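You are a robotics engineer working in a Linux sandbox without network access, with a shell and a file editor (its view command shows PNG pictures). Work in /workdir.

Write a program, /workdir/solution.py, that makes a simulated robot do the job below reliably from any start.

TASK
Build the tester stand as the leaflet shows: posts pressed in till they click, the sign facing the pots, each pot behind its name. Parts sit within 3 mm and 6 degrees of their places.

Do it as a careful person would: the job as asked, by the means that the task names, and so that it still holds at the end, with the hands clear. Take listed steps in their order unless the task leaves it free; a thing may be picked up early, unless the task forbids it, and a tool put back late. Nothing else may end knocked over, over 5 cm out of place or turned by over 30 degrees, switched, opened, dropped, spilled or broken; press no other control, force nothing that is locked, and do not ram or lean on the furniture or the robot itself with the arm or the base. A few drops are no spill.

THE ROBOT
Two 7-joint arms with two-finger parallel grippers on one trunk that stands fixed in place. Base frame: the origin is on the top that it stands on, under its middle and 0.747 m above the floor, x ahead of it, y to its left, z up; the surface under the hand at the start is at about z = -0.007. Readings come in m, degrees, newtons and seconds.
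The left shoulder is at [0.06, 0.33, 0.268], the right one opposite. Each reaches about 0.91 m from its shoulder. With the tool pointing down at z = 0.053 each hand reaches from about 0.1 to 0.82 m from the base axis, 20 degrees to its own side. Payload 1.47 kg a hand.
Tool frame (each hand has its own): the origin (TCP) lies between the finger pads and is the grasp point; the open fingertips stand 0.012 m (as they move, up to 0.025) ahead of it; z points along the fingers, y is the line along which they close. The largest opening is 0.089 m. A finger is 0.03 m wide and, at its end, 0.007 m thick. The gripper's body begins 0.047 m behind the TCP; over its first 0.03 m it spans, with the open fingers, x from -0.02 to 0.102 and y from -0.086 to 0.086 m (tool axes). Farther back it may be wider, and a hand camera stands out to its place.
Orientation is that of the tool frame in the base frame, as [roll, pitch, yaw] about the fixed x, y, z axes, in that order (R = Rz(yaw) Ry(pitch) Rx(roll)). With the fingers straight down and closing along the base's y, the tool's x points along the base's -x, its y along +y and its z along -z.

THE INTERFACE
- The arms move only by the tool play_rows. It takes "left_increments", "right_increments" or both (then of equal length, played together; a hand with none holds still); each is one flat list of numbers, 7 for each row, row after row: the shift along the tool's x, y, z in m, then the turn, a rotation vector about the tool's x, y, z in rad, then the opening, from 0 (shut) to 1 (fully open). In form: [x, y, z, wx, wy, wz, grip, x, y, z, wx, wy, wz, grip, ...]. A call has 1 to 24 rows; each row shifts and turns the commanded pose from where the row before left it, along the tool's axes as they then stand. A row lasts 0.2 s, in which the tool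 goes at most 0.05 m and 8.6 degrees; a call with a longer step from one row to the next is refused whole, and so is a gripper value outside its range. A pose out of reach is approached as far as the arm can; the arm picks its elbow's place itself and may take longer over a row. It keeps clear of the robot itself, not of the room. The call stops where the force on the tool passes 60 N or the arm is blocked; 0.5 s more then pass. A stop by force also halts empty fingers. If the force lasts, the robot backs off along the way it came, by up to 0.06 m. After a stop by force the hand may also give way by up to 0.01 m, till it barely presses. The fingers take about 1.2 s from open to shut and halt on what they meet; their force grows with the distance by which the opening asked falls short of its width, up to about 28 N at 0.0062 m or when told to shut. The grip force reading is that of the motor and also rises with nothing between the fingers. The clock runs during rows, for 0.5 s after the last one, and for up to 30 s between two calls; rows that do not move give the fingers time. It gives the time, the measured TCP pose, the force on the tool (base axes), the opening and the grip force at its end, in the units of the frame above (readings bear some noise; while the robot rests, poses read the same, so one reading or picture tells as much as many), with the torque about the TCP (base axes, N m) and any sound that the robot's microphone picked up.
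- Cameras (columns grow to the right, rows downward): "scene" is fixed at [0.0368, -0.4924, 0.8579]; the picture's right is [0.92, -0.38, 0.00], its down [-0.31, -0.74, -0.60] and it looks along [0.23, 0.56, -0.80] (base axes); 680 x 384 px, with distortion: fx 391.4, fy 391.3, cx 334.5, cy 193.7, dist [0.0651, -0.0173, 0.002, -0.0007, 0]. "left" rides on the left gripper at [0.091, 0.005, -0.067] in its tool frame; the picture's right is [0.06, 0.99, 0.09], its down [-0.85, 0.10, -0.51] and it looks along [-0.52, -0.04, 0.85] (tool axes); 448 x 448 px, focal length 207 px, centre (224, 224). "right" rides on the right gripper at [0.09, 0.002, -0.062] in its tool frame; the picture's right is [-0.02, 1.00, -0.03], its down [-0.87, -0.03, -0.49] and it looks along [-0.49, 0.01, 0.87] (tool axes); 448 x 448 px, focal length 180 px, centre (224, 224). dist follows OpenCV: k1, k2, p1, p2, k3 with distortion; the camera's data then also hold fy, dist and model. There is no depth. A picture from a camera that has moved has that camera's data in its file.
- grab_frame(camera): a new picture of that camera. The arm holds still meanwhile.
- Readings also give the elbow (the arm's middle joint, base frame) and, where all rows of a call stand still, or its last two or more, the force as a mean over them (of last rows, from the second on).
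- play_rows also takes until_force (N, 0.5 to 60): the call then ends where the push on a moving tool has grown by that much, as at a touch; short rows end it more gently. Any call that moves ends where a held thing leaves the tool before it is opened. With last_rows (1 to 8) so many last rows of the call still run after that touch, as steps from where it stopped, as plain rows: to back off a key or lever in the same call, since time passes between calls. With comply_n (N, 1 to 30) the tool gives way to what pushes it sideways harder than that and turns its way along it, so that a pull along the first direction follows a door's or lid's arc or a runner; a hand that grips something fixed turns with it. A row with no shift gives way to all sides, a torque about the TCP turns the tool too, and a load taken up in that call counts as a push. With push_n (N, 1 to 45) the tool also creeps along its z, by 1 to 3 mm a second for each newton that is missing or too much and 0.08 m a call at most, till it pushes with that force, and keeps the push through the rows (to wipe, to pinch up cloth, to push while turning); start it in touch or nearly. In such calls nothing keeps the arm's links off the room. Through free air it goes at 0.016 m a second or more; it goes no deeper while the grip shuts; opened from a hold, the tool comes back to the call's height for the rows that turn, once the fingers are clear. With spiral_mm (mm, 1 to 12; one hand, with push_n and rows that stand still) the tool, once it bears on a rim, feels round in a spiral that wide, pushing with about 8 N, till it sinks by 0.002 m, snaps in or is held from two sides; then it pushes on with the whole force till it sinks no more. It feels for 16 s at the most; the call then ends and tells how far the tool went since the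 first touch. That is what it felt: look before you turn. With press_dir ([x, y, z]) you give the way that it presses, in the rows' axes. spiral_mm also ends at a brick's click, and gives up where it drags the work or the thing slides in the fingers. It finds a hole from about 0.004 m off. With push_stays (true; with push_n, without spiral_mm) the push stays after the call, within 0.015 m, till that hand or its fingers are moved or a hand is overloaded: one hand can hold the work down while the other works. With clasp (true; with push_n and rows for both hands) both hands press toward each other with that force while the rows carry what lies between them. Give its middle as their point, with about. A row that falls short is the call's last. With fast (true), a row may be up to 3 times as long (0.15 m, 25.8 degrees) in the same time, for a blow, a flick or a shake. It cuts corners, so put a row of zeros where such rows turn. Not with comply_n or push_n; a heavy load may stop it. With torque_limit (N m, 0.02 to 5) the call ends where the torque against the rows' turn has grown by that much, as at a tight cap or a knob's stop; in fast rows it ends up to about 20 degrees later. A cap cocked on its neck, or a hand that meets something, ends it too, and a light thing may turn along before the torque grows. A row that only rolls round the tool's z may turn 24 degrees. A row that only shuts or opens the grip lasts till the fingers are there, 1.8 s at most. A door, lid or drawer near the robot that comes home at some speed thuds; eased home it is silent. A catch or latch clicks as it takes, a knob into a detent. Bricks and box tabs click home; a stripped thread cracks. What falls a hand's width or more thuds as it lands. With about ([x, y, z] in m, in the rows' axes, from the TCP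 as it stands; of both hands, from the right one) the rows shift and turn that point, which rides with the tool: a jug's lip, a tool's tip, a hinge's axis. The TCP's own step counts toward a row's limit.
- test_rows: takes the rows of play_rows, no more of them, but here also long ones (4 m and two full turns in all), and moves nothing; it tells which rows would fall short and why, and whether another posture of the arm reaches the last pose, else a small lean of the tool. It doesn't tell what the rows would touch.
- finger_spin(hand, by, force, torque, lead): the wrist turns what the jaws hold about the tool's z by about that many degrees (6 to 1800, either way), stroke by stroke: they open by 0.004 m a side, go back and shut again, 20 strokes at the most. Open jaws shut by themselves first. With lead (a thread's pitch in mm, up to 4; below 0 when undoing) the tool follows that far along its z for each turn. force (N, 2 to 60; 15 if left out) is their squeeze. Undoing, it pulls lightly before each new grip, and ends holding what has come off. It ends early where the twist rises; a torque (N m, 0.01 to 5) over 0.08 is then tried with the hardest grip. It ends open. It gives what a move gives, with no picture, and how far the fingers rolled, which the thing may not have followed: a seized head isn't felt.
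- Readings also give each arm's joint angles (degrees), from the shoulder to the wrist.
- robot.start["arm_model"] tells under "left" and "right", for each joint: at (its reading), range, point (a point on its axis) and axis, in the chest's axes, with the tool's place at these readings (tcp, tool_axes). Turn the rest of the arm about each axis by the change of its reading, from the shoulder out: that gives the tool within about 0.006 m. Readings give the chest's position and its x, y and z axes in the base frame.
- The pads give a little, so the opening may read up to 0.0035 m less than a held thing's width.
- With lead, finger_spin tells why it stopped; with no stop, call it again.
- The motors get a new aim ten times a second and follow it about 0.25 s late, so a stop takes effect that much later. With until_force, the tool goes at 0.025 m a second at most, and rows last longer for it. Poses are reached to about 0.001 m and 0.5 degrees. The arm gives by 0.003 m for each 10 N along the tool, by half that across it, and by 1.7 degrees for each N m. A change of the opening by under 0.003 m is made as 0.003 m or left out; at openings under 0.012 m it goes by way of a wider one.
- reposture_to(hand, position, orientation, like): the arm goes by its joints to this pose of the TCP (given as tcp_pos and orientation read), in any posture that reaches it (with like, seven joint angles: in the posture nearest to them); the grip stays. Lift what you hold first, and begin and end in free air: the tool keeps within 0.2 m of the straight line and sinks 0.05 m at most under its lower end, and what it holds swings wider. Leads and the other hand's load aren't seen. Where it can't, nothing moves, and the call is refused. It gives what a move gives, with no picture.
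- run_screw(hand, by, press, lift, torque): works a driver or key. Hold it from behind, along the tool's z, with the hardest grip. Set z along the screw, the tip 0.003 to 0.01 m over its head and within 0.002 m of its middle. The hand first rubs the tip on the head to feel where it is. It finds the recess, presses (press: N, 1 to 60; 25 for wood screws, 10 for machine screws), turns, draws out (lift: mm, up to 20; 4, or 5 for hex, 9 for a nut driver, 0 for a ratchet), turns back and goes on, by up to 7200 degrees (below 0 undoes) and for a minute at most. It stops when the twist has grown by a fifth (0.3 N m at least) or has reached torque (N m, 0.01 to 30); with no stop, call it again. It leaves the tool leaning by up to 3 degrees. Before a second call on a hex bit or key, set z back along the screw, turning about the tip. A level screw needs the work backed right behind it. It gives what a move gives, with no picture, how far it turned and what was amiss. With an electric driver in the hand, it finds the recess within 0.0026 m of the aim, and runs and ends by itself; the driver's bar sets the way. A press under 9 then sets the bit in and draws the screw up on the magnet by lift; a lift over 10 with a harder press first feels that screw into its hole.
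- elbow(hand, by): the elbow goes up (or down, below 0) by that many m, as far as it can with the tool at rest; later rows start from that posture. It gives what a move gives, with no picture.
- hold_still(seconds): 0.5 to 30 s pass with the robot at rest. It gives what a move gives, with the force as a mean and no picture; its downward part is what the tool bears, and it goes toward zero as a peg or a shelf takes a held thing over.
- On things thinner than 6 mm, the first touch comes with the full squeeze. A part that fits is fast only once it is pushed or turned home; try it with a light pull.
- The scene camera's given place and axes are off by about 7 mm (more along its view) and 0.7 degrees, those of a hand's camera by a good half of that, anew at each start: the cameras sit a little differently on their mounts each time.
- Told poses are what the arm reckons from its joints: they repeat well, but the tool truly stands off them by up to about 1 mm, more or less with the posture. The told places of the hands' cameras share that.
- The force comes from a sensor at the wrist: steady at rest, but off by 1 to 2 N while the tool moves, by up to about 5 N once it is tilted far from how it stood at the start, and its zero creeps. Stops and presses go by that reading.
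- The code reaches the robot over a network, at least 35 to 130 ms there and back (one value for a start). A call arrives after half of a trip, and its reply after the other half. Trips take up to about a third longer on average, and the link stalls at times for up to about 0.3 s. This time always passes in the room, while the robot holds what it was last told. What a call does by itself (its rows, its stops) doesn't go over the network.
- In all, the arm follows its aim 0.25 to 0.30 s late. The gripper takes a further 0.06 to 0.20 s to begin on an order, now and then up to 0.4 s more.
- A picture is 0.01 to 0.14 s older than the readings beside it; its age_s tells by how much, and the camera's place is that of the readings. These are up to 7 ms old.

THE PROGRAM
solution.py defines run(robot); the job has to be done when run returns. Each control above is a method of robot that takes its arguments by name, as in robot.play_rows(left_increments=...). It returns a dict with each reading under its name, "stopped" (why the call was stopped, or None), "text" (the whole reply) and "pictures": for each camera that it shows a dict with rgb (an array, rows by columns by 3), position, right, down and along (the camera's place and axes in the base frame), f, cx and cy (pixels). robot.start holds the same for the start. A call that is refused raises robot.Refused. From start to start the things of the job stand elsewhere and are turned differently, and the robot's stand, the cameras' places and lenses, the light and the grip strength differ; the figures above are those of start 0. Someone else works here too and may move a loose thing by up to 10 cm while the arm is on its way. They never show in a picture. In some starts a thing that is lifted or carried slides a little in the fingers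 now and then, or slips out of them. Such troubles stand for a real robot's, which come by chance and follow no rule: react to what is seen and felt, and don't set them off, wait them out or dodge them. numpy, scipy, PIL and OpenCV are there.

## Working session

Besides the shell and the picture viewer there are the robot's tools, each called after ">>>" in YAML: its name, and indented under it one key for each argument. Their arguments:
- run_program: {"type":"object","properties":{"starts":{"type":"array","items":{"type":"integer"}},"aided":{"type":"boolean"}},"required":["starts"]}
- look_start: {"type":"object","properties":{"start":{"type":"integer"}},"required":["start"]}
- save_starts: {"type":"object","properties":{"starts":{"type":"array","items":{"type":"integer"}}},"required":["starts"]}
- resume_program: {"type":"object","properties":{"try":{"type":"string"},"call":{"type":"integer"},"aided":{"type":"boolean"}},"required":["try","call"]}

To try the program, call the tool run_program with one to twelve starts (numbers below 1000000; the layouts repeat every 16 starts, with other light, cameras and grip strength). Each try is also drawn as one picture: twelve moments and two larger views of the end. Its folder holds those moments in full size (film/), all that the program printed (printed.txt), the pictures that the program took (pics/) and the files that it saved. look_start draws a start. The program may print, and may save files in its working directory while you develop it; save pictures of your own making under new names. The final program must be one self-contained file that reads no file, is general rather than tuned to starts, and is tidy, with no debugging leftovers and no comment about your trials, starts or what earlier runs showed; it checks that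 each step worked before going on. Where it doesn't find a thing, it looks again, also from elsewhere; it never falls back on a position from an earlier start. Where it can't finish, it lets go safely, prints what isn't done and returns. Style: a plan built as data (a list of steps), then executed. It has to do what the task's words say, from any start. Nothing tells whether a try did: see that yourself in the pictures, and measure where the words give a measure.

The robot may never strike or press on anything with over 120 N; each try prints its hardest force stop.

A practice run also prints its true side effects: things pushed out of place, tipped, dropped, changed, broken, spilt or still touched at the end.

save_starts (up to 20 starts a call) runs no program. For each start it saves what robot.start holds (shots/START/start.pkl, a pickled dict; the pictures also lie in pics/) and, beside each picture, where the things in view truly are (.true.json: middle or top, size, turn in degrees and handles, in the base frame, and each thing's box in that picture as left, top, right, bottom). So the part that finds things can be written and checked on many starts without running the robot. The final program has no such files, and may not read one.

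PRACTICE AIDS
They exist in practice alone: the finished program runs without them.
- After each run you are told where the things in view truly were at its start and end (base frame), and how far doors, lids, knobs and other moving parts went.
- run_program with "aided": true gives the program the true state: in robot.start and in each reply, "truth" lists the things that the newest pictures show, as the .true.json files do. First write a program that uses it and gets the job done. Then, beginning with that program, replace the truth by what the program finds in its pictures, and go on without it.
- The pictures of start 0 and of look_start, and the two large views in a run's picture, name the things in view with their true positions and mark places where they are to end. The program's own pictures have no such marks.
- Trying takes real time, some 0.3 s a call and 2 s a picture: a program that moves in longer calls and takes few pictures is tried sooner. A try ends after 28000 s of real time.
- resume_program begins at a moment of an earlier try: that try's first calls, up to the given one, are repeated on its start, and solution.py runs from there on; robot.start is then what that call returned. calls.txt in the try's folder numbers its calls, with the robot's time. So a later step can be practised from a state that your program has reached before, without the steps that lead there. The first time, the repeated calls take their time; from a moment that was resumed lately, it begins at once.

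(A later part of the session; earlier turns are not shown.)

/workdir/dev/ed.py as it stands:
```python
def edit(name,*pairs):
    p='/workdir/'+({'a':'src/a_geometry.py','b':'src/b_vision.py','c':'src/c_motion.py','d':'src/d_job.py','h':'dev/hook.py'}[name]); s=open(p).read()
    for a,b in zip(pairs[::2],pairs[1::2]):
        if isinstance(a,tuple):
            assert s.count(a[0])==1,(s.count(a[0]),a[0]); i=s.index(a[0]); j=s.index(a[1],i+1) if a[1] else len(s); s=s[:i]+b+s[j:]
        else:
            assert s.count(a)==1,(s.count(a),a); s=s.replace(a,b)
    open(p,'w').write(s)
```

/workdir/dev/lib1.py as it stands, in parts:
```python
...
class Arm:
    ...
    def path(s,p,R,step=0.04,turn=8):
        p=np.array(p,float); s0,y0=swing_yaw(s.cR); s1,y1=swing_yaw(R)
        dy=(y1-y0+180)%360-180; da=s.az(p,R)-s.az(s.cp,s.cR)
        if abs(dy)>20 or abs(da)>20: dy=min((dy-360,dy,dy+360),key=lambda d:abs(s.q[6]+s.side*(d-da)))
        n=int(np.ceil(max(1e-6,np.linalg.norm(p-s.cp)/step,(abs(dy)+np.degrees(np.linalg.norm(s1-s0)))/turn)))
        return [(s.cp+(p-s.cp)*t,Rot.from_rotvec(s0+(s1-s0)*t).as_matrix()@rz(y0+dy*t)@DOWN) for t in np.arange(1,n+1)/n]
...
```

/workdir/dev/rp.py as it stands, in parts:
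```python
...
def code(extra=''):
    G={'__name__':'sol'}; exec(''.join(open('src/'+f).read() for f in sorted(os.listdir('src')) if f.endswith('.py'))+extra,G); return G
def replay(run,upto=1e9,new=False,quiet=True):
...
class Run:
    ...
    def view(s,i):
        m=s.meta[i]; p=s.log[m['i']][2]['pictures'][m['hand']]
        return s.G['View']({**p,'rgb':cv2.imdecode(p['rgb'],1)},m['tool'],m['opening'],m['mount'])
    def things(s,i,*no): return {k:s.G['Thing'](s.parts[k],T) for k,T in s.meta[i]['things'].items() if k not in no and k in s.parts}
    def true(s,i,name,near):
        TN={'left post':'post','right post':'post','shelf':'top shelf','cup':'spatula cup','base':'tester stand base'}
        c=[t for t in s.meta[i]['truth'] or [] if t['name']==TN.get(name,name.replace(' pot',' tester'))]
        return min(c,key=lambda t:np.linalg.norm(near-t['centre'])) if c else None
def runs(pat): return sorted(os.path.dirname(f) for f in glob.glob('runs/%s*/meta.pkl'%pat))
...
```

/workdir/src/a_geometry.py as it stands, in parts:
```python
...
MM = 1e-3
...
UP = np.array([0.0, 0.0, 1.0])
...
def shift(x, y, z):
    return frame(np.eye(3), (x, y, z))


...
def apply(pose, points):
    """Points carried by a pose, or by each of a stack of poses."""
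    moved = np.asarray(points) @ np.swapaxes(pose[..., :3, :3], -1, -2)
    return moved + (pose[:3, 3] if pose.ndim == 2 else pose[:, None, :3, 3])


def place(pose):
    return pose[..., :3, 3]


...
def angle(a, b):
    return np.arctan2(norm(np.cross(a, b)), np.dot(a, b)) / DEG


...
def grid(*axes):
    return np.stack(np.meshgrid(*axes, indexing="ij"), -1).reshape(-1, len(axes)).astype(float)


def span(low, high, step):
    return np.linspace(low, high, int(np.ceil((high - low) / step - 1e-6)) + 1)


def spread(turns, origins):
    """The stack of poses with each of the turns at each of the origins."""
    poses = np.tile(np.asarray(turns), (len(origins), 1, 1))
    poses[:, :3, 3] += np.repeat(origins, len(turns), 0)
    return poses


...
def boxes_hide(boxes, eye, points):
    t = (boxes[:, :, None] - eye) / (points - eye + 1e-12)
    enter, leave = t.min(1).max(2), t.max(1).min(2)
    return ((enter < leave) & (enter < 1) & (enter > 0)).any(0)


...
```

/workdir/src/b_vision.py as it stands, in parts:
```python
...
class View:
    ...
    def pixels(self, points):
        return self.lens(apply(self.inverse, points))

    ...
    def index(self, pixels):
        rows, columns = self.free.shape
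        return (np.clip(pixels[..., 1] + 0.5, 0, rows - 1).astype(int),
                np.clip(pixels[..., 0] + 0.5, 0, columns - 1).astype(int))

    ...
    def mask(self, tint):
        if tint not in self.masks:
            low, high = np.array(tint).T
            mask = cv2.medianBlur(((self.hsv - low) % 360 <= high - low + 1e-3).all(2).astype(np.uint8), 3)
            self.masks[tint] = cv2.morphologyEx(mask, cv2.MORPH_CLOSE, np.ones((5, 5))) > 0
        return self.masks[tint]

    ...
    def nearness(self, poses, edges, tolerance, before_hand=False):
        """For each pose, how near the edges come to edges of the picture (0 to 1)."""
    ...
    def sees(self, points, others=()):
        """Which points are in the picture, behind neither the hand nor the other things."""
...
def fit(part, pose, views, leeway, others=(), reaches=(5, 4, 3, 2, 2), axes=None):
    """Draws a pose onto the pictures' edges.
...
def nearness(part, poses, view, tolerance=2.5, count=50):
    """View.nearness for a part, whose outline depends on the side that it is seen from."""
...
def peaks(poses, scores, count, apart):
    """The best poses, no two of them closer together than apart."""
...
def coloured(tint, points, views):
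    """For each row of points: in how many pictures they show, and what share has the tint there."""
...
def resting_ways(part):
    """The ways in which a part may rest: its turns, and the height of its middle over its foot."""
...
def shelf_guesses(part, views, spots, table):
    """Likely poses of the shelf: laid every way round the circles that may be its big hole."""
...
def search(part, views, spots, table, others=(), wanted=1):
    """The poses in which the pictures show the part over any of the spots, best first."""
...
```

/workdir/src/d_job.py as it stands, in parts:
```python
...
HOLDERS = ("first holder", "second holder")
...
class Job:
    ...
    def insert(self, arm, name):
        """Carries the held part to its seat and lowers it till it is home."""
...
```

View /workdir/v/a.png

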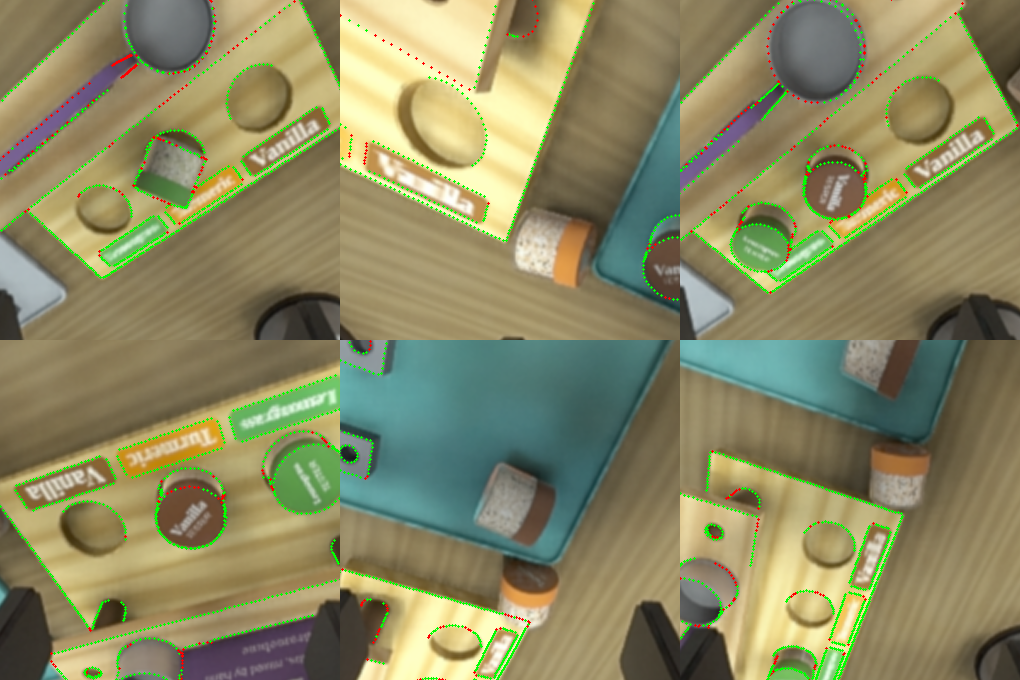

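```bash
cd /workdir && export OPENBLAS_NUM_THREADS=1 && python3 - <<'E'
import sys; sys.path.insert(0,'dev')
from ed import edit
edit('a',
('''    def hides(self, eye, points, beyond=1.0):''','''    def edges(self, eye):'''),'''    def entries(self, eye, points):
        """For each cylinder, at what share of its way the ray to each point enters it."""
        d, shares = points - eye + 1e-12, []
        a, b = (d[:, :2] ** 2).sum(1), d[:, :2] @ eye[:2]
        for low, high, radius in self.cylinders + np.array([0.25, -0.25, -0.25]) * MM:
            root = np.sqrt(np.maximum(b * b - a * (eye[:2] @ eye[:2] - radius ** 2), 0))
            caps = (np.array([[low], [high]]) - eye[2]) / d[:, 2]
            enter, leave = np.maximum((-b - root) / a, caps.min(0)), np.minimum((root - b) / a, caps.max(0))
            shares.append(np.where((enter < leave) & (enter > 0), enter, np.inf))
        return np.array(shares)

    def hides(self, eye, points, beyond=1.0):
        return self.entries(eye, points).min(0) < beyond

    def patches(self, eye):
        """Points that show the part's tint to the eye, and points that must not."""
        return self.skin, self.skin[:0]

''',
'''    skin_mm = ((17, 0, 17), (-17, 0, 17), (9, 15, 17), (9, -15, 17), (-9, 15, 17), (-9, -15, 17))
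    width_mm = 43.2
    tips_mm = (0, 6)
    corners_mm = ((14, 0), (8, 0), (19, 0.5))
''','''    skin_mm = ((18, 0, 14), (-18, 0, 14), (9, 16, 14), (9, -16, 14), (-9, 16, 14), (-9, -16, 14))
    width_mm = 43.2
    tips_mm = (0, 6)
    corners_mm = ((14, 0), (8, 0), (19, 0.5))

    def patches(self, eye):
        lid, jar = self.skin, self.skin * (0.6, 0.6, -1)
        return lid[self.entries(eye, lid).argmin(0) == 1], jar[self.entries(eye, jar).argmin(0) == 0]
''',
'''    def hides(self, eye, points):
        return boxes_hide(self.boxes, eye, points)

    def edges(self, eye):
        wall''','''    def hides(self, eye, points):
        return boxes_hide(self.boxes, eye, points)

    def patches(self, eye):
        return self.skin, self.skin[:0]

    def edges(self, eye):
        wall''')
edit('b',
('''    if by_colour:
''','''    return float(score), share'''),'''    if by_colour:
        tinted, bare = (view.tinted(part.tint, apply(pose, points), others)
                        for points in part.patches(apply(inv(pose), view.eye)))
        for right in [tinted] if pose[2, 2] > 0.9 else [tinted, ~bare]:
            score *= min(1, (right.sum() + 0.5) / (len(right) + 0.5) / 0.7)
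''',
'''    @cached_property
    def edge_distance(self):''','''    def tinted(self, tint, points, others):
        """For those of the points that are in sight: whether the picture has the tint there."""
        at = self.index(self.pixels(points))
        return self.mask(tint)[at][self.free[at] & self.sees(points, others)]

    @cached_property
    def contrast(self):
        """How much each pixel stands out from its wider surroundings."""
        around = cv2.medianBlur(self.image.astype(np.uint8), 61)
        return norm(self.image - around, axis=2) / (20 + around.mean(2))

    @cached_property
    def edge_distance(self):''',
('''def guesses_by_tint(''','''def shelf_guesses('''),'''def guesses_by_tint(part, views, spots, table):
    """Likely poses over the spots, for each way of resting in turn."""
    for turns, height in resting_ways(part):
        turns = [shift(*apply(turn, part.skin.mean(0)) * (-1, -1, 0)) @ turn for turn in turns]
        origins = np.vstack([np.c_[spots, np.full(len(spots), table + height + k * MM)] for k in (3, 10, 18)])
        around = apply(turns[0], part.skin) if len(turns) == 1 else grid((-4, 0, 4), (-4, 0, 4), [0]) * MM
        shown, share = coloured(part.tint, origins[:, None] + around, views)
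        origins = origins[(shown > 1.2) & (share > 0.15)]
        contrast = np.sort([view.contrast[view.index(view.pixels(origins))] for view in views], axis=0)[:2].sum(0)
        poses = spread(turns, origins[np.argsort(-contrast)[:200000 // len(turns)]])
        least = 0.15 if turns[0][2, 2] < -0.5 else 0.65
        poses = np.vstack([some[coloured(part.tint, apply(some, part.skin), views)[1] > least]
                           for some in np.array_split(poses, 20)])
        if len(poses):
            yield peaks(poses, sum(nearness(part, poses, view, count=30) for view in views), 10, 8 * MM)


''',
'''    tilted = fit(part, pose, views, (8, 8, 8, 4, 4, 8), others, reaches + (3, 2, 2))
''','''    tilted = fit(part, pose, views, (8, 8, 8, 4, 4, 8), others, reaches + (3, 2, 2))
    if angle(tilted[:3, axis], level[:3, axis]) > 5:
        tilted = fit(part, tilted, views, (8, 8, 8, 8, 8, 8), others, (5, 4, 3, 2, 2))
''',
'''    found = []
    for guesses in (shelf''','''    taken = [thing for thing in others if isinstance(thing.part, Round) and not isinstance(part, Holder)]
    if isinstance(part, Round):
        for thing in taken:
            spots = spots[norm(spots - place(thing.pose)[:2], axis=1) > thing.part.radius]
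    found = []
    for guesses in (shelf''',
'''        taken = [thing for thing in others if isinstance(thing.part, Round) and not isinstance(part, Holder)]
        found = [f for''','''        found = [f for''')
E
cat > dev/u9.py <<'E'
# search for every Round part / sign in the look_around triples that follow a drop; compare with truth
import sys,time; sys.path.insert(0,'dev')
from rp import *
G=code(); globals().update({k:v for k,v in G.items() if k not in('__name__','run')})
for d in sum([runs(a) for a in sys.argv[1:]],[]):
    r=Run(G,d); M=r.meta; i=20; done={}
    while i+2<len(M):
        if not all(m['load'] is None and m['opening']>.088 and m['hand']==M[i]['hand'] and m['tool'][2,2]<-.99 for m in M[i:i+3]): i+=1; continue
        mid=np.mean([apply(m['tool'],(0,0,0)) for m in M[i:i+3]],0); n=M[i]['name']; t=r.true(i+1,n,mid); i+=3
        if not t or 'post' in n and min(t['tilt'],180-t['tilt'])<20 or t['tilt']<20 or norm((mid-t['centre'])[:2])>.17: continue
        key=(n,*np.round(t['centre'],2)); done[key]=done.get(key,0)+1
        if done[key]>2: continue
        vs=[r.view(k) for k in range(i-3,i)]; o=[x for k,x in r.things(i-3,n).items() if k in HOLDERS or (r.true(i-2,k,place(x.pose)) and norm(r.true(i-2,k,place(x.pose))['centre']-place(x.pose))<.01)]
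        t0=time.time(); F=search(r.parts[n],vs,mid[:2]+grid(*[span(-.2,.2,.003)]*2),r.table,o)
        print(d[5:].replace('start',''),i-3,n[:8],'tilt',t['tilt'],'d %.2f'%norm((mid-t['centre'])[:2]),'%.0fs'%(time.time()-t0),' | '.join('%.2f e%.0f t%.0f'%(f.score,norm(place(f.pose)-t['centre'])/MM,angle(f.pose[:3,2],UP)) for f in F[:4]))
E
python3 dev/u9.py 017
```

```text
017_14 92 lemongra tilt 63 d 0.04 2s 0.68 e1 t65
017_14 95 lemongra tilt 63 d 0.12 2s 
017_14 155 turmeric tilt 89 d 0.05 4s 0.72 e1 t90 | 0.62 e154 t15
017_14 158 turmeric tilt 89 d 0.08 1s 0.93 e78 t0
017_14 175 vanilla  tilt 89 d 0.00 3s 0.75 e1 t90 | 0.64 e78 t90
017_14 178 vanilla  tilt 89 d 0.01 3s 0.83 e1 t90 | 0.61 e79 t92
017_8 60 sign tilt 102 d 0.05 2s 0.67 e3 t90 | 0.53 e41 t85
017_8 63 sign tilt 102 d 0.00 2s 0.81 e0 t102
017_8 69 sign tilt 90 d 0.05 2s 0.89 e2 t90 | 0.60 e13 t90
017_8 72 sign tilt 90 d 0.00 2s 0.88 e0 t90 | 0.55 e14 t90
017_8 78 sign tilt 99 d 0.13 3s 0.82 e1 t99 | 0.56 e14 t101
017_8 81 sign tilt 99 d 0.00 2s 0.86 e1 t99 | 0.48 e14 t98
```

```bash
cd /workdir && ls && cat mk.sh && wc -l src/* dev/hook.py
```

```text
dev
mk.sh
mont.py
pics
runs
shots
solution.py
src
start0
tt.py
v
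#!/bin/sh
# mk.sh [final | chaos "[['sign'],['cup','left post']]"]  (one of each inner list is dropped on purpose, dev only)
cd /workdir; cat src/a_geometry.py src/b_vision.py src/c_motion.py src/d_job.py > solution.py
[ "$1" = final ] || cat dev/hook.py >> solution.py
[ "$1" = chaos ] && echo "_CHAOS=$2" >> solution.py
python3 -c "exec(open('solution.py').read())" && wc -l solution.py
  392 src/a_geometry.py
  433 src/b_vision.py
  357 src/c_motion.py
  629 src/d_job.py
  102 dev/hook.py
 1913 total
```

```bash
cd /workdir && cat src/d_job.py
```

```text
# ---------------------------------------------------------------- the job

# Where each part belongs: its host, the place of its middle over the host's top, and how deep
# it reaches below the rim that it has to pass (mm at the kit's nominal size).
Seat = namedtuple("Seat", "hand host x y z depth")
SEATS = {
    "left post": Seat("right", "base", -95, 46, 25, 11),
    "right post": Seat("right", "base", 95, 46, 25, 11),
    "shelf": Seat("left", "base", 0, 46, 56, 11),
    "sign": Seat("left", "shelf", -30, 0, 27, 12),
    "cup": Seat("right", "shelf", 52, 0, 0.5, 22),
    "lemongrass pot": Seat("right", "base", None, -26, 8, 12),
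    "turmeric pot": Seat("right", "base", None, -26, 8, 12),
    "vanilla pot": Seat("right", "base", None, -26, 8, 12),
}
OTHER = {"left": "right", "right": "left"}
POSTS = ("left post", "right post")
HOLDERS = ("first holder", "second holder")
WARM_POTS = ("turmeric pot", "vanilla pot")
STATIONS = grid((0.22, 0.36), span(-0.5, 0.5, 0.2), [0])
# The pictures of the base: how far aside from its middle, the hand's yaw, the distance and the lean.
BASE_VIEWS = ((0.05, 10, 0.22, 0), (-0.05, 10, 0.22, 0), (0, 90, 0.25, -25), (0, 90, 0.21, 15),
              (0, 180, 0.31, 0), (0, 180, 0.2, 0))
ATTEMPTS = 6
HOVER = 16 * MM
MEETING_POINT = (0.28, 0, 0.17)


def shade(points, views, others=()):
    """The middle hue, saturation and value that the pictures show at the points."""
    spots = [(view, view.index(view.pixels(points[view.sees(points, others)]))) for view in views]
    return np.median(np.vstack([view.hsv[at][view.free[at]] for view, at in spots] + [np.zeros((1, 3))]), axis=0)


def glow(hsv):
    """Higher for turmeric's orange than for vanilla's brown."""
    return hsv[1] + hsv[2]


def lettering(sign, pose, view):
    """What share of the sign's face is much lighter than the rest; None where it is seen edge on."""
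    points = apply(pose, grid(span(-45, 45, 1.5), [0], span(-8, 28, 1.5)) * sign.k)
    slant = unit(view.eye - place(pose)) @ pose[:3, 1]
    points += np.sign(slant) * sign.width / 2 * pose[:3, 1]
    at = view.index(view.pixels(points))
    if abs(slant) < 0.22 or view.free[at].mean() < 0.7:
        return None
    green = view.image[at][view.free[at], 1]
    return np.mean(green > 1.35 * np.percentile(green, 30) + 8)


class Job:
    def __init__(self, robot):
        self.robot = robot
        self.arms = {name: Arm(robot, name) for name in ("left", "right")}
        self.columns = np.vstack([ring(*middle[:2], z, radius)[::3, :3] for z in span(0, 0.33, 0.02) for middle, radius
                                  in [((0, 0), 0.04), *((arm.shoulder, 0.06) for arm in self.arms.values())]])
        self.parts, self.things, self.seats = {}, {}, dict(SEATS)
        self.glows, self.flat_spots, self.bumps = {}, [], np.zeros((0, 3))
        self.lost, self.seated, self.felt_home, self.clicked = {*SEATS, *HOLDERS}, set(), set(), set()
        self.sightings, self.table, self.out_of_reach = {}, 0.0, []
        self.hints, self.alarms, self.held_look = {}, [], None

    # ---- getting about

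    def others(self, *names):
        return [thing for name, thing in self.things.items() if name not in (*names, *self.lost)]

    def cloud(self, *names):
        """Points on all but the named things; one that is lost still counts where it was."""
        return np.vstack([cloud_of(thing for name, thing in self.things.items() if name not in names), self.bumps])

    def unfold(self, hand):
        arm = self.arms[hand]
        arm.move(frame(arm.aim, (0.36, arm.aim[1, 3], 0.29)))
        arm.swing_to(frame(pointing(50 * arm.side), (0.32, 0.26 * arm.side, 0.29)))

    def park(self, hand):
        arm = self.arms[hand]
        if not arm.parked:
            arm.travel(frame(pointing(180), arm.shoulder + (0, 0.37 * arm.side, -0.03)), self.cloud())
            arm.parked = True

    def use(self, hand):
        """That hand's arm, with the other one out of its way."""
        self.park(OTHER[hand])
        return self.arms[hand]

    def hands_for(self, name, point):
        """The hands that can work at a point, the part's usual one first."""
        usual = self.seats[name].hand if name in self.seats else "right"
        hands = [hand for hand, arm in self.arms.items() if arm.side * point[1] > -0.32]
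        return sorted(hands, key=lambda hand: hand != usual)

    def look(self, arm, target, yaw, reach, lean=0, ahead=18):
        pose, cloud = arm.outlook(target, yaw, reach, lean, ahead), self.cloud()
        clearance = 0.07 if arm.load else 0
        while gaps(hand_boxes(FULL_OPENING), pose, cloud).min() < 0.025 or pose[2, 3] < self.table + 0.125:
            pose = raised(pose, 0.01)
        try:
            arm.travel(arm.outward(raised(pose, clearance)), cloud)
        except Trouble as trouble:
            print(f"{trouble}; looking from there")
        if not arm.load:
            arm.open_to(FULL_OPENING)
        return arm.view()

    def look_around(self, arm, target, reach, turn=0):
        """Three pictures of a place, from three sides."""
        rolls = sorted((turn - 100, turn, turn + 100), reverse=bool(arm.posture(arm.aim).roll > 0))
        return [self.look(arm, target, arm.bearing(target) + 180 + arm.side * roll, reach, 0, 28 if reach < 0.25 else 22)
                for roll in rolls]

    # ---- finding things

    def sight_base(self, hand):
        """Takes pictures of the base from several sides, till they agree on where it is."""
        arm, model = self.use(hand), Base(1)
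        for y in (0.07, -0.05, 0.2, 0.07):
            views = [self.look(arm, np.array([0.26, y, 0]), 10 * arm.side, 0.33)]
            first = find_base(views[0], model, 0.011, span(0.84, 1.16, 0.02))
            if first.score < LIKELY:
                continue
            middle = views[0].on_level(views[0].pixels(place(first.pose))[None], 0.0)[0]
            views += [self.look(arm, middle + (0, aside, 0), yaw * arm.side, reach, lean)
                      for aside, yaw, reach, lean in BASE_VIEWS]
            finds = [(view, find_base(view, model, 0.011, span(0.84, 1.16, 0.02))) for view in views]
            if sum(found.score > 0.9 for _, found in finds) >= 4:
                self.sightings[hand] = list(refit_sightings(finds))
                if len(self.sightings[hand]) >= 5 and solve_mount(self.sightings[hand]).misfit < 0.45:
                    return
        raise Trouble("the base was not found")

    def measure(self, name):
        """Calibrates the cameras on the base, sizes the parts like it and reads which name stands where."""
        scale = np.mean([solve_mount(sightings).scale for sightings in self.sightings.values()])
        for hand, sightings in self.sightings.items():
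            self.arms[hand].mount, pose, _, _ = solve_mount(sightings, scale)
            views = [view for view, _ in sightings]
            for view in views:
                view.remount(self.arms[hand].mount)
        base, post, warm = Base(scale), Post(scale, DARK_BROWN), Pot(scale, ORANGE_BROWN)
        self.parts = {"base": base, "shelf": Shelf(scale), "sign": Sign(scale), "lemongrass pot": Pot(scale, GREEN),
                      **dict.fromkeys(WARM_POTS, warm), "cup": Cup(scale, GREY),
                      **dict.fromkeys(HOLDERS, Holder(scale)), **dict.fromkeys(POSTS, post)}
        self.table = pose[2, 3] - base.half
        self.things[name] = Thing(base, pose)
        self.things["leaflet"] = find_leaflet(views, self.table)
        names = {x: shade(apply(pose, base.k * grid(span(x - 31, x + 31, 2), (y - 7, y + 7), [9])), views)
                 for x, y, _, _ in base.prints_mm}
        green = min(names, key=lambda x: abs(names[x][0] - 110))
        brown, orange = sorted(set(names) - {green}, key=lambda x: glow(names[x]))
        for pot, x in (("lemongrass pot", green), ("turmeric pot", orange), ("vanilla pot", brown)):
            self.seats[pot] = SEATS[pot]._replace(x=x)
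        self.sightings.clear()

    def survey(self, hand):
        """Looks over the tray on that hand's side of the base."""
        arm = self.use(hand)
        middle = place(self.things["base"].pose) + (0.03, 0.28 * arm.side, 0)
        views = self.look_around(arm, middle, 0.28)
        self.recognise(views, middle, 0.2, [name for name, seat in SEATS.items() if seat.hand == hand])
        self.things[f"{hand} rim"] = find_rim(views, middle, self.table + 0.0115)

    def recognise(self, views, middle, radius, sought, bar=FAIR):
        """Brings what is known of the things around a place up to date; right there, a score of bar will do."""
        known = [name for name in self.parts if name not in self.lost]
        for name in known:
            if norm((place(self.things[name].pose) - middle)[:2]) < radius and not self.is_fast(name):
                self.confirm(name, views, name in sought)
        sought = {*sought, *known}
        if not self.clicked.issuperset(POSTS):
            sought.update(HOLDERS)
        if "base" in self.lost:
            base = self.parts["base"]
            found = max((find_base(view, base, self.table + 2 * base.half, np.ones(1)) for view in views),
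                        key=lambda f: f.score)
            if found.score > LIKELY:
                self.note("base", settle(base, found.pose, views, self.others()).pose, views)
        spots = middle[:2] + grid(*[span(-radius, radius, 3 * MM)] * 2)
        spots = spots[spots[:, 0] > 0.06]
        for part in dict.fromkeys(self.parts.values()):
            for name in sought & self.lost & set(SEATS):
                if self.parts[name] is part and self.seats[name].host not in self.lost:
                    found = settle(part, self.seat_pose(name), views, self.others(), (4, 3))
                    if found.score > (LIKELY if name in self.felt_home else SURE) and self.in_seat(name, found.pose):
                        self.note(name, found.pose, views)
            missing = [name for name in self.parts if self.parts[name] is part and name in self.lost]
            if sought.intersection(missing):
                found = search(part, views, spots, self.table, self.others(), len(missing))[:len(missing)]
                found.sort(key=lambda f: (f.score < CREDIBLE, -abs(f.pose[2, 2])))
                for name, (score, pose) in zip(missing, found):
                    if score > (bar if norm(place(pose) - middle) < 0.02 else CREDIBLE):
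                        self.note(name, pose, views)
                    else:
                        self.hints.setdefault(name, []).append(Found(score, pose))
        if self.lost.isdisjoint(WARM_POTS) and self.glows["turmeric pot"] < self.glows["vanilla pot"]:
            for record in (self.things, self.glows):
                record["turmeric pot"], record["vanilla pot"] = record["vanilla pot"], record["turmeric pot"]

    def confirm(self, name, views, closely):
        """Fits a thing anew where the pictures show its place, and counts it as lost if it isn't there."""
        part, pose = self.things[name]
        others = self.others(name)
        if sum(edges_in_view(part, pose, view, others)[1] for view in views) > 1.3:
            found = settle(part, pose, views, others, (4, 3))
            if found.score < LIKELY:
                self.lost.add(name)
            elif closely or name in WARM_POTS or distance(found.pose, pose)[0] > 3:
                self.note(name, found.pose, views)

    def note(self, name, pose, views):
        part = self.parts[name]
        if name in WARM_POTS:
            self.glows[name] = glow(shade(apply(pose, part.skin), views, self.others(name)))
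        if name == "sign":
            faces = [((view.eye - place(pose)) @ pose[:3, 1] < 0, lettering(part, pose, view)) for view in views]
            votes = [(share - 0.04) * (1 if front else -1) for front, share in faces if share is not None]
            pose = pose @ rz(180 * (sum(votes) < 0))
        if isinstance(part, (Pot, Cup)) and pose[2, 2] > 0.999 and pose[2, 3] - part.half < self.table + 8 * MM:
            if not self.in_seat(name, pose) and all(norm(spot - place(pose)) > 0.035 for spot in self.flat_spots):
                self.flat_spots.append(place(raised(pose, -part.half)))
        self.relocate(name, pose)
        self.lost.discard(name)
        self.hints.pop(name, None)

    def relocate(self, name, pose):
        """Notes a thing's new pose; what is seated in it goes along."""
        for guest in self.seated:
            if self.seats[guest].host == name:
                self.relocate(guest, pose @ inv(self.things[name].pose) @ self.things[guest].pose)
        self.things[name] = Thing(self.parts[name], pose)

    def is_fast(self, name):
        """Whether a post has clicked in and been seen in its place, so that it is now part of the base."""
        return name in self.clicked and name in self.seated

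    def look_closely(self, name, hand, middle, bar=FAIR):
        """Looks at a place from close by; tells whether the named thing is there."""
        arm = self.use(hand or self.hands_for(name, middle)[0])
        self.recognise(self.look_around(arm, middle, 0.21), middle, 0.14, [name], bar)
        return name not in self.lost and norm(place(self.things[name].pose) - middle) < 0.05

    def inspect(self, name, hand=None):
        """Takes a close look at a thing; if it isn't where it was, looks for it from there outward."""
        def hints():
            return [place(pose) for _, pose in sorted(self.hints.get(name, []), key=lambda f: -f.score)]

        near = place(self.things[name if name in self.things else "base"].pose) * (1, 1, 0)
        stations, tried = [near, *sorted(STATIONS, key=lambda station: norm(station - near))], []
        for count in range(2 * len(stations)):
            leads = [spot for spot in hints() if all(norm(spot - other) > 0.02 for other in tried)]
            if leads or name not in self.lost:
                tried.append(leads[0] if leads else place(self.things[name].pose))
                if self.look_closely(name, hand, tried[-1]):
                    return
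            elif stations:
                station = stations.pop(0)
                if hand in (None, *self.hands_for(name, station)):
                    arm = self.use(hand or self.hands_for(name, station)[0])
                    self.recognise(self.look_around(arm, station, 0.28, 25 * (-1) ** count), station, 0.2, [name])
        if not any(self.look_closely(name, hand, spot, LIKELY) for spot in hints()[:1]):
            raise Trouble(f"the {name} was not found")

    # ---- moving things

    def seat_pose(self, name):
        seat = self.seats[name]
        part, pose = self.things[seat.host]
        return pose @ shift(seat.x * part.k, seat.y * part.k, part.half + seat.z * part.k)

    def in_seat(self, name, pose):
        """Whether a part that is seen at this pose sits in its place."""
        if self.seats[name].host in self.lost:
            return False
        part, off = self.parts[name], inv(self.seat_pose(name)) @ pose
< truncated lines 278-309 >
..., place(pose)):
                sources = [self.site(name, pose) for pose in poses]
                for source, pick in transfers(self.arms[hand], part, sources, self.site(name, goal)):
                    if not any((distance(pick.tool, tool) < (12, 12)).all() for tool in self.out_of_reach):
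                        self.things[name] = Thing(part, source)
                        return self.use(hand), pick, index
        raise Trouble(f"no way was found to grip the {name}")

    def check_still_there(self, arm, name):
        part, pose = self.things[name]
        score, share = agreement(part, pose, arm.view(), self.others(name), 2.1, by_colour=False)
        if share > 0.15 and score < 0.45 - 0.1 * self.alarms.count(name):
            self.alarms.append(name)
            raise Trouble(f"the {name} seems to have moved")

    def pick(self, arm, name, option):
        """Grips a part, looking on the way down whether it is still there."""
        part, pose = self.things[name]
        lift = max(0.06, cloud_of([self.things[name]])[:, 2].max() + 0.05 - option.tool[2, 3])
        self.out_of_reach.append(option.tool)
        arm.travel(raised(option.tool, lift), self.cloud())
        if not arm.reaches(option.tool):
            raise Trouble(f"that grip on the {name} is out of reach")
        self.out_of_reach.pop()
        arm.open_to(option.opening)
        arm.steady(raised(option.tool, lift - 0.015))
        self.check_still_there(arm, name)
        if arm.lower(arm.aim[2, 3] - option.tool[2, 3], 6, 4):
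            short = arm.pose[2, 3] - option.tool[2, 3]
            if short > 4.5 * MM:
                tips = grid((-10 * MM, 10 * MM), np.array([-0.5, 0.5]) * (arm.opening + 6 * MM), [fingertip(arm.opening)])
                self.bumps = np.vstack([self.bumps, apply(arm.pose, tips)])
                raise Trouble(f"the fingers met something beside the {name}")
            arm.rise(MM)
        self.check_still_there(arm, name)
        arm.open_to(0)
        if not arm.holds(part):
            arm.open_to(max(option.opening, arm.opening + 6 * MM))
            raise Trouble(f"the fingers missed the {name}")
        self.take(arm, part, pose)
        del self.things[name]
        self.lost.add(name)

    def take(self, arm, part, pose):
        """Notes how a part sits in the hand that has just shut on it, and how its camera sees it there."""
        arm.load = Thing(part, centred(part, inv(arm.pose) @ pose))
        self.held_look = fit_held(part, arm.pose, arm.load.pose, [arm.view()], 0.5).pose

    def hand_over(self, giver, part, held):
        """Passes the sign from a hand that has it by its edges to the other, which takes it by its faces."""
        taker = self.arms[OTHER[giver.name]]
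        pad = shift(-np.copysign(33, inv(held)[0, 3]) * part.k, 0, 10 * part.k + fingertip(part.width))
        meetings = [shift(*MEETING_POINT) @ rx(-45 * taker.side) @ rz(spin) for spin in (0, 180)]
        pose, hold = min(itertools.product(meetings, (pad @ DOWN, pad @ rz(180) @ DOWN)),
                         key=lambda way: giver.strain(way[0] @ inv(held)) + taker.strain(way[0] @ way[1]))
        giver.travel(pose @ inv(held), self.cloud())
        tool, back = giver.pose @ held @ hold, shift(0, 0, -0.09)
        taker.open_to(0.03)
        taker.travel(tool @ back, self.cloud())
        try:
            taker.move(tool, pace=10)
            taker.open_to(0)
            if not taker.holds(part):
                raise Trouble(f"the {taker.name} hand missed the sign")
        except Trouble:
            taker.open_to(0.03)
            taker.move(tool @ back, pace=10)
            self.park(taker.name)
            raise
        giver.open_to(FULL_OPENING)
        self.take(taker, part, giver.pose @ held)
        giver.load = None
        giver.move(giver.aim @ back, pace=10)
        return self.use(taker.name)

    def side_view(self, arm, host):
        """A picture of what an arm holds from the other hand, tied to the host as the first hand sees it."""
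        helper = self.arms[OTHER[arm.name]]
        part, hand = arm.load.part, Hand(arm.opening)
        target = apply(arm.pose, place(arm.load.pose))
        cloud = np.vstack([self.cloud(), arm.outline(), apply(arm.pose @ arm.load.pose, part.cloud)])
        points, rated = apply(arm.load.pose, part.cloud[::5]), []
        for yaw, reach in itertools.product(range(0, 360, 15), (0.24, 0.29, 0.35)):
            pose = helper.outlook(target, yaw, reach, 28, 28)
            eye = apply(inv(arm.pose) @ pose, helper.eye)
            clear = gaps(hand_boxes(FULL_OPENING), pose, np.vstack([cloud, self.columns])).min() > 0.028
            if clear and helper.side * (pose[1, 3] - target[1]) > 0.03:
                merit = 6 * abs(unit(eye)[1]) - 3 * hand.hides(eye, points).mean() - 8 * reach
                rated.append((helper.strain(pose) - merit, pose))
        for cost, pose in sorted(rated, key=lambda entry: entry[0])[:6:2]:
            try:
                if cost < np.inf:
                    helper.travel(pose, cloud)
                    view = helper.view()
                    view.screens = [Thing(hand, arm.pose)]
                    part, known = self.things[host]
                    seen = fit(part, known, [view], (1, 1, 1, 0.01, 0.01, 0.2),
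                               [*self.others(host), Thing(arm.load.part, arm.pose @ arm.load.pose)], (3, 2, 2))
                    view.remount(inv(view.told) @ known @ inv(seen) @ view.camera)
                    return [view]
            except Trouble as trouble:
                print(trouble)
        return []

    def check_hold(self, arm, name, thorough=False):
        """Looks whether the held part has slid, and if so, finds how it sits now."""
        part, held = arm.load
        if not arm.holds(part):
            raise Trouble(f"the {name} slipped out")
        view = arm.view()
        found = find_held(part, arm.pose, self.held_look, [view])
        slid = (distance(found.pose, self.held_look) > 1.5).any()
        slid &= found.score > fit_held(part, arm.pose, self.held_look, [view], 0.5).score + 0.15
        if slid:
            held = found.pose @ inv(self.held_look) @ held
        if slid or thorough:
            views = self.side_view(arm, self.seats[name].host)
            if views:
                held = find_held(part, arm.pose, held, [view, *views]).pose
            arm.load = Thing(part, centred(part, held))
            self.held_look = fit_held(part, arm.pose, held, [view], 0.5).pose

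    def check_host(self, arm, name):
        """Fits the part's host anew from where the hand is; tells whether it is still there."""
        host, view = self.seats[name].host, arm.view()
        part, pose = self.things[host]
        others = [*self.others(host), Thing(arm.load.part, arm.pose @ arm.load.pose)]
        pose = fit(part, pose, [view], (1, 1, 0.01, 0.01, 0.01, 0.5), others, (5, 4, 3, 2))
        score, share = agreement(part, pose, view, others, 2.1, by_colour=False)
        if share > 0.1 and score < 0.45:
            return False
        self.relocate(host, pose)
        return True

    def carry(self, arm, name, goal, height):
        """Takes the held part to that height over its goal."""
        part, held = arm.load
        for option in options(arm, part, inv(held), self.site(name, goal), (3.5 * MM, 2 * MM))[:20:5]:
            try:
                arm.travel(raised(option.tool, height), self.cloud())
                if arm.reaches(option.tool):
                    return
            except Trouble:
                if not arm.holds(part):
                    raise
        raise Trouble(f"the {name} can't be set down as it is held")

    def insert(self, arm, name):
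        """Carries the held part to its seat and lowers it till it is home."""
        part, seat = self.parts[name], self.seats[name]
        depth = seat.depth * part.k

        def height():
            return (arm.pose @ arm.load.pose)[2, 3] - self.seat_pose(name)[2, 3]

        self.carry(arm, name, self.seat_pose(name), depth + HOVER)
        for attempt in range(5):
            if not self.check_host(arm, name):
                self.inspect(seat.host, arm.name)
                self.carry(arm, name, self.seat_pose(name), depth + HOVER)
            self.check_hold(arm, name, attempt > 0 or name == "sign")
            tool = level_grip(part, self.seat_pose(name), arm.load.pose, arm.pose)
            arm.steady(raised(tool, depth + 5 * MM))
            for force in (4, 7, 9):
                before = height()
                arm.lower(before + 11 * MM, force, 2)
                if height() < 2.5 * MM or height() > before - 0.5 * MM:
                    break
            if height() > 0.6 * depth and attempt > 0:
                arm.feel_round()
            if height() < 4.5 * MM and arm.holds(part):
                return
            arm.rise(depth + HOVER - height())
        raise Trouble(f"the {name} doesn't go into its place")

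    def set_down(self, arm, name, goals):
        """Lowers the held part, till it bears, onto the first of the goals that the hand can reach."""
        for goal in goals:
            if not arm.holds(arm.load.part):
                return
            try:
                self.carry(arm, name, goal, 2 * HOVER)
                arm.steady(arm.aim)
                if arm.lower(3 * HOVER, 4, 2):
                    return
            except Trouble as trouble:
                print(trouble)
        arm.lower(arm.pose[2, 3] - self.table, 4, 3)

    def let_go(self, arm, name):
        """Opens the hand if it holds the part, and backs off upward."""
        if arm.load:
            part, held = arm.load
            self.things[name], arm.load = Thing(part, arm.pose @ held), None
            if arm.holds(part) and part is self.parts[name]:
                self.lost.discard(name)
            arm.open_to(part.width + 7 * MM)
        arm.rise(0.06)

    def transfer(self, name):
        """Takes a part to its seat, or to a place from which it can be taken there."""
        part, pose = self.things[name]
        goals, flip = [self.seat_pose(name), *self.stopovers(name)], rx(-90 * np.sign(pose[2, 1]))
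        lies_flat = isinstance(part, Sign) and abs(pose[2, 1]) > 0.7
        if lies_flat:
            self.things[name], goals = Thing(FlatSign(part.k / MM), pose @ flip), [pose @ flip]
            self.lost.add(name)
        arm, option, index = self.choose(name, goals)
        clicks, refuges = arm.clicks, [self.things[name].pose, *goals[1:]]
        try:
            self.pick(arm, name, option)
            if lies_flat:
                arm = self.hand_over(arm, part, arm.load.pose @ inv(flip))
            if index == 0:
                self.insert(arm, name)
                self.felt_home.add(name)
            else:
                self.set_down(arm, name, [goals[index], *refuges])
        except Trouble as trouble:
            print(f"{trouble}; looking again")
            arm = next((holder for holder in self.arms.values() if holder.load), arm)
            if arm.load:
                self.set_down(self.use(arm.name), name, refuges)
        self.let_go(arm, name)
        if arm.clicks > clicks and name in POSTS:
            self.clicked.add(name)

    def mount(self, name):
        """Brings a part to its seat, and sees that it sits there."""
        for attempt in itertools.count():
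            self.inspect(name)
            if self.seats[name].host in self.lost:
                self.inspect(self.seats[name].host)
            if self.in_seat(name, self.things[name].pose):
                self.seated.add(name)
                self.bumps = np.zeros((0, 3))
                return
            if attempt == ATTEMPTS or any(self.seats[guest].host == name for guest in self.seated):
                raise Trouble(f"the {name} is not in its place")
            self.seated.discard(name)
            self.felt_home.discard(name)
            self.transfer(name)

    def press(self, name):
        """Presses a post home with the shut fingertips, till it clicks."""
        arm = self.use(self.seats[name].hand)
        for _ in range(3):
            if name in self.clicked:
                return
            part, pose = self.things[name]
            top = place(self.seat_pose(name)) + UP * (part.half + fingertip(0))
            tools = spread([pointing(a) for a in range(0, 360, 10)], [top])
            room = [min(0.03, gaps(hand_boxes(0), tool, self.site(name, pose).cloud).min()) for tool in tools]
            tool = tools[np.argmin(arm.strain(tools) - 100 * np.array(room))]
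            arm.open_to(0)
            arm.travel(raised(tool, 0.025), self.cloud())
            arm.steady(raised(tool, 0.012))
            clicks, free_force = arm.clicks, arm.force
            arm.lower(0.016, 4, 2)
            arm.push(free_force, 50)
            arm.rise(0.04, 5)
            if arm.clicks > clicks:
                self.clicked.add(name)
            else:
                self.mount(name)
        raise Trouble(f"the {name} did not click")

    def review(self, name):
        """Looks the finished stand over, and mounts again what isn't in its place any more."""
        self.inspect(name)
        for part in SEATS:
            if not self.is_fast(part) and (part in self.lost or not self.in_seat(part, self.things[part].pose)):
                self.mount(part)

    def stand_down(self, name):
        """Sets down what a hand still holds and takes both hands away."""
        with contextlib.suppress(Trouble):
            for arm in self.arms.values():
                if arm.load:
                    self.set_down(arm, name, [])
                    self.let_go(arm, name)
            for hand in sorted(self.arms, key=lambda hand: -self.arms[hand].side * self.arms[hand].pose[1, 3]):
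                self.park(hand)


Step = namedtuple("Step", "action subject")
PLAN = [
    Step(Job.unfold, "left"),
    Step(Job.unfold, "right"),
    Step(Job.sight_base, "right"),
    Step(Job.sight_base, "left"),
    Step(Job.measure, "base"),
    Step(Job.survey, "left"),
    Step(Job.survey, "right"),
    Step(Job.mount, "left post"),
    Step(Job.press, "left post"),
    Step(Job.mount, "right post"),
    Step(Job.press, "right post"),
    Step(Job.mount, "shelf"),
    Step(Job.mount, "sign"),
    Step(Job.mount, "cup"),
    Step(Job.mount, "lemongrass pot"),
    Step(Job.mount, "turmeric pot"),
    Step(Job.mount, "vanilla pot"),
    Step(Job.review, "base"),
    Step(Job.park, "right"),
    Step(Job.park, "left"),
]


def run(robot):
    job = Job(robot)
    for index, (action, subject) in enumerate(PLAN):
        try:
            action(job, subject)
        except Exception as trouble:
            print(f"Stopped: {trouble}.")
            print("Not done:", ", ".join(f"{step.action.__name__} {step.subject}" for step in PLAN[index:]))
            job.stand_down(subject)
            return
    print("The tester stand is built.")
```

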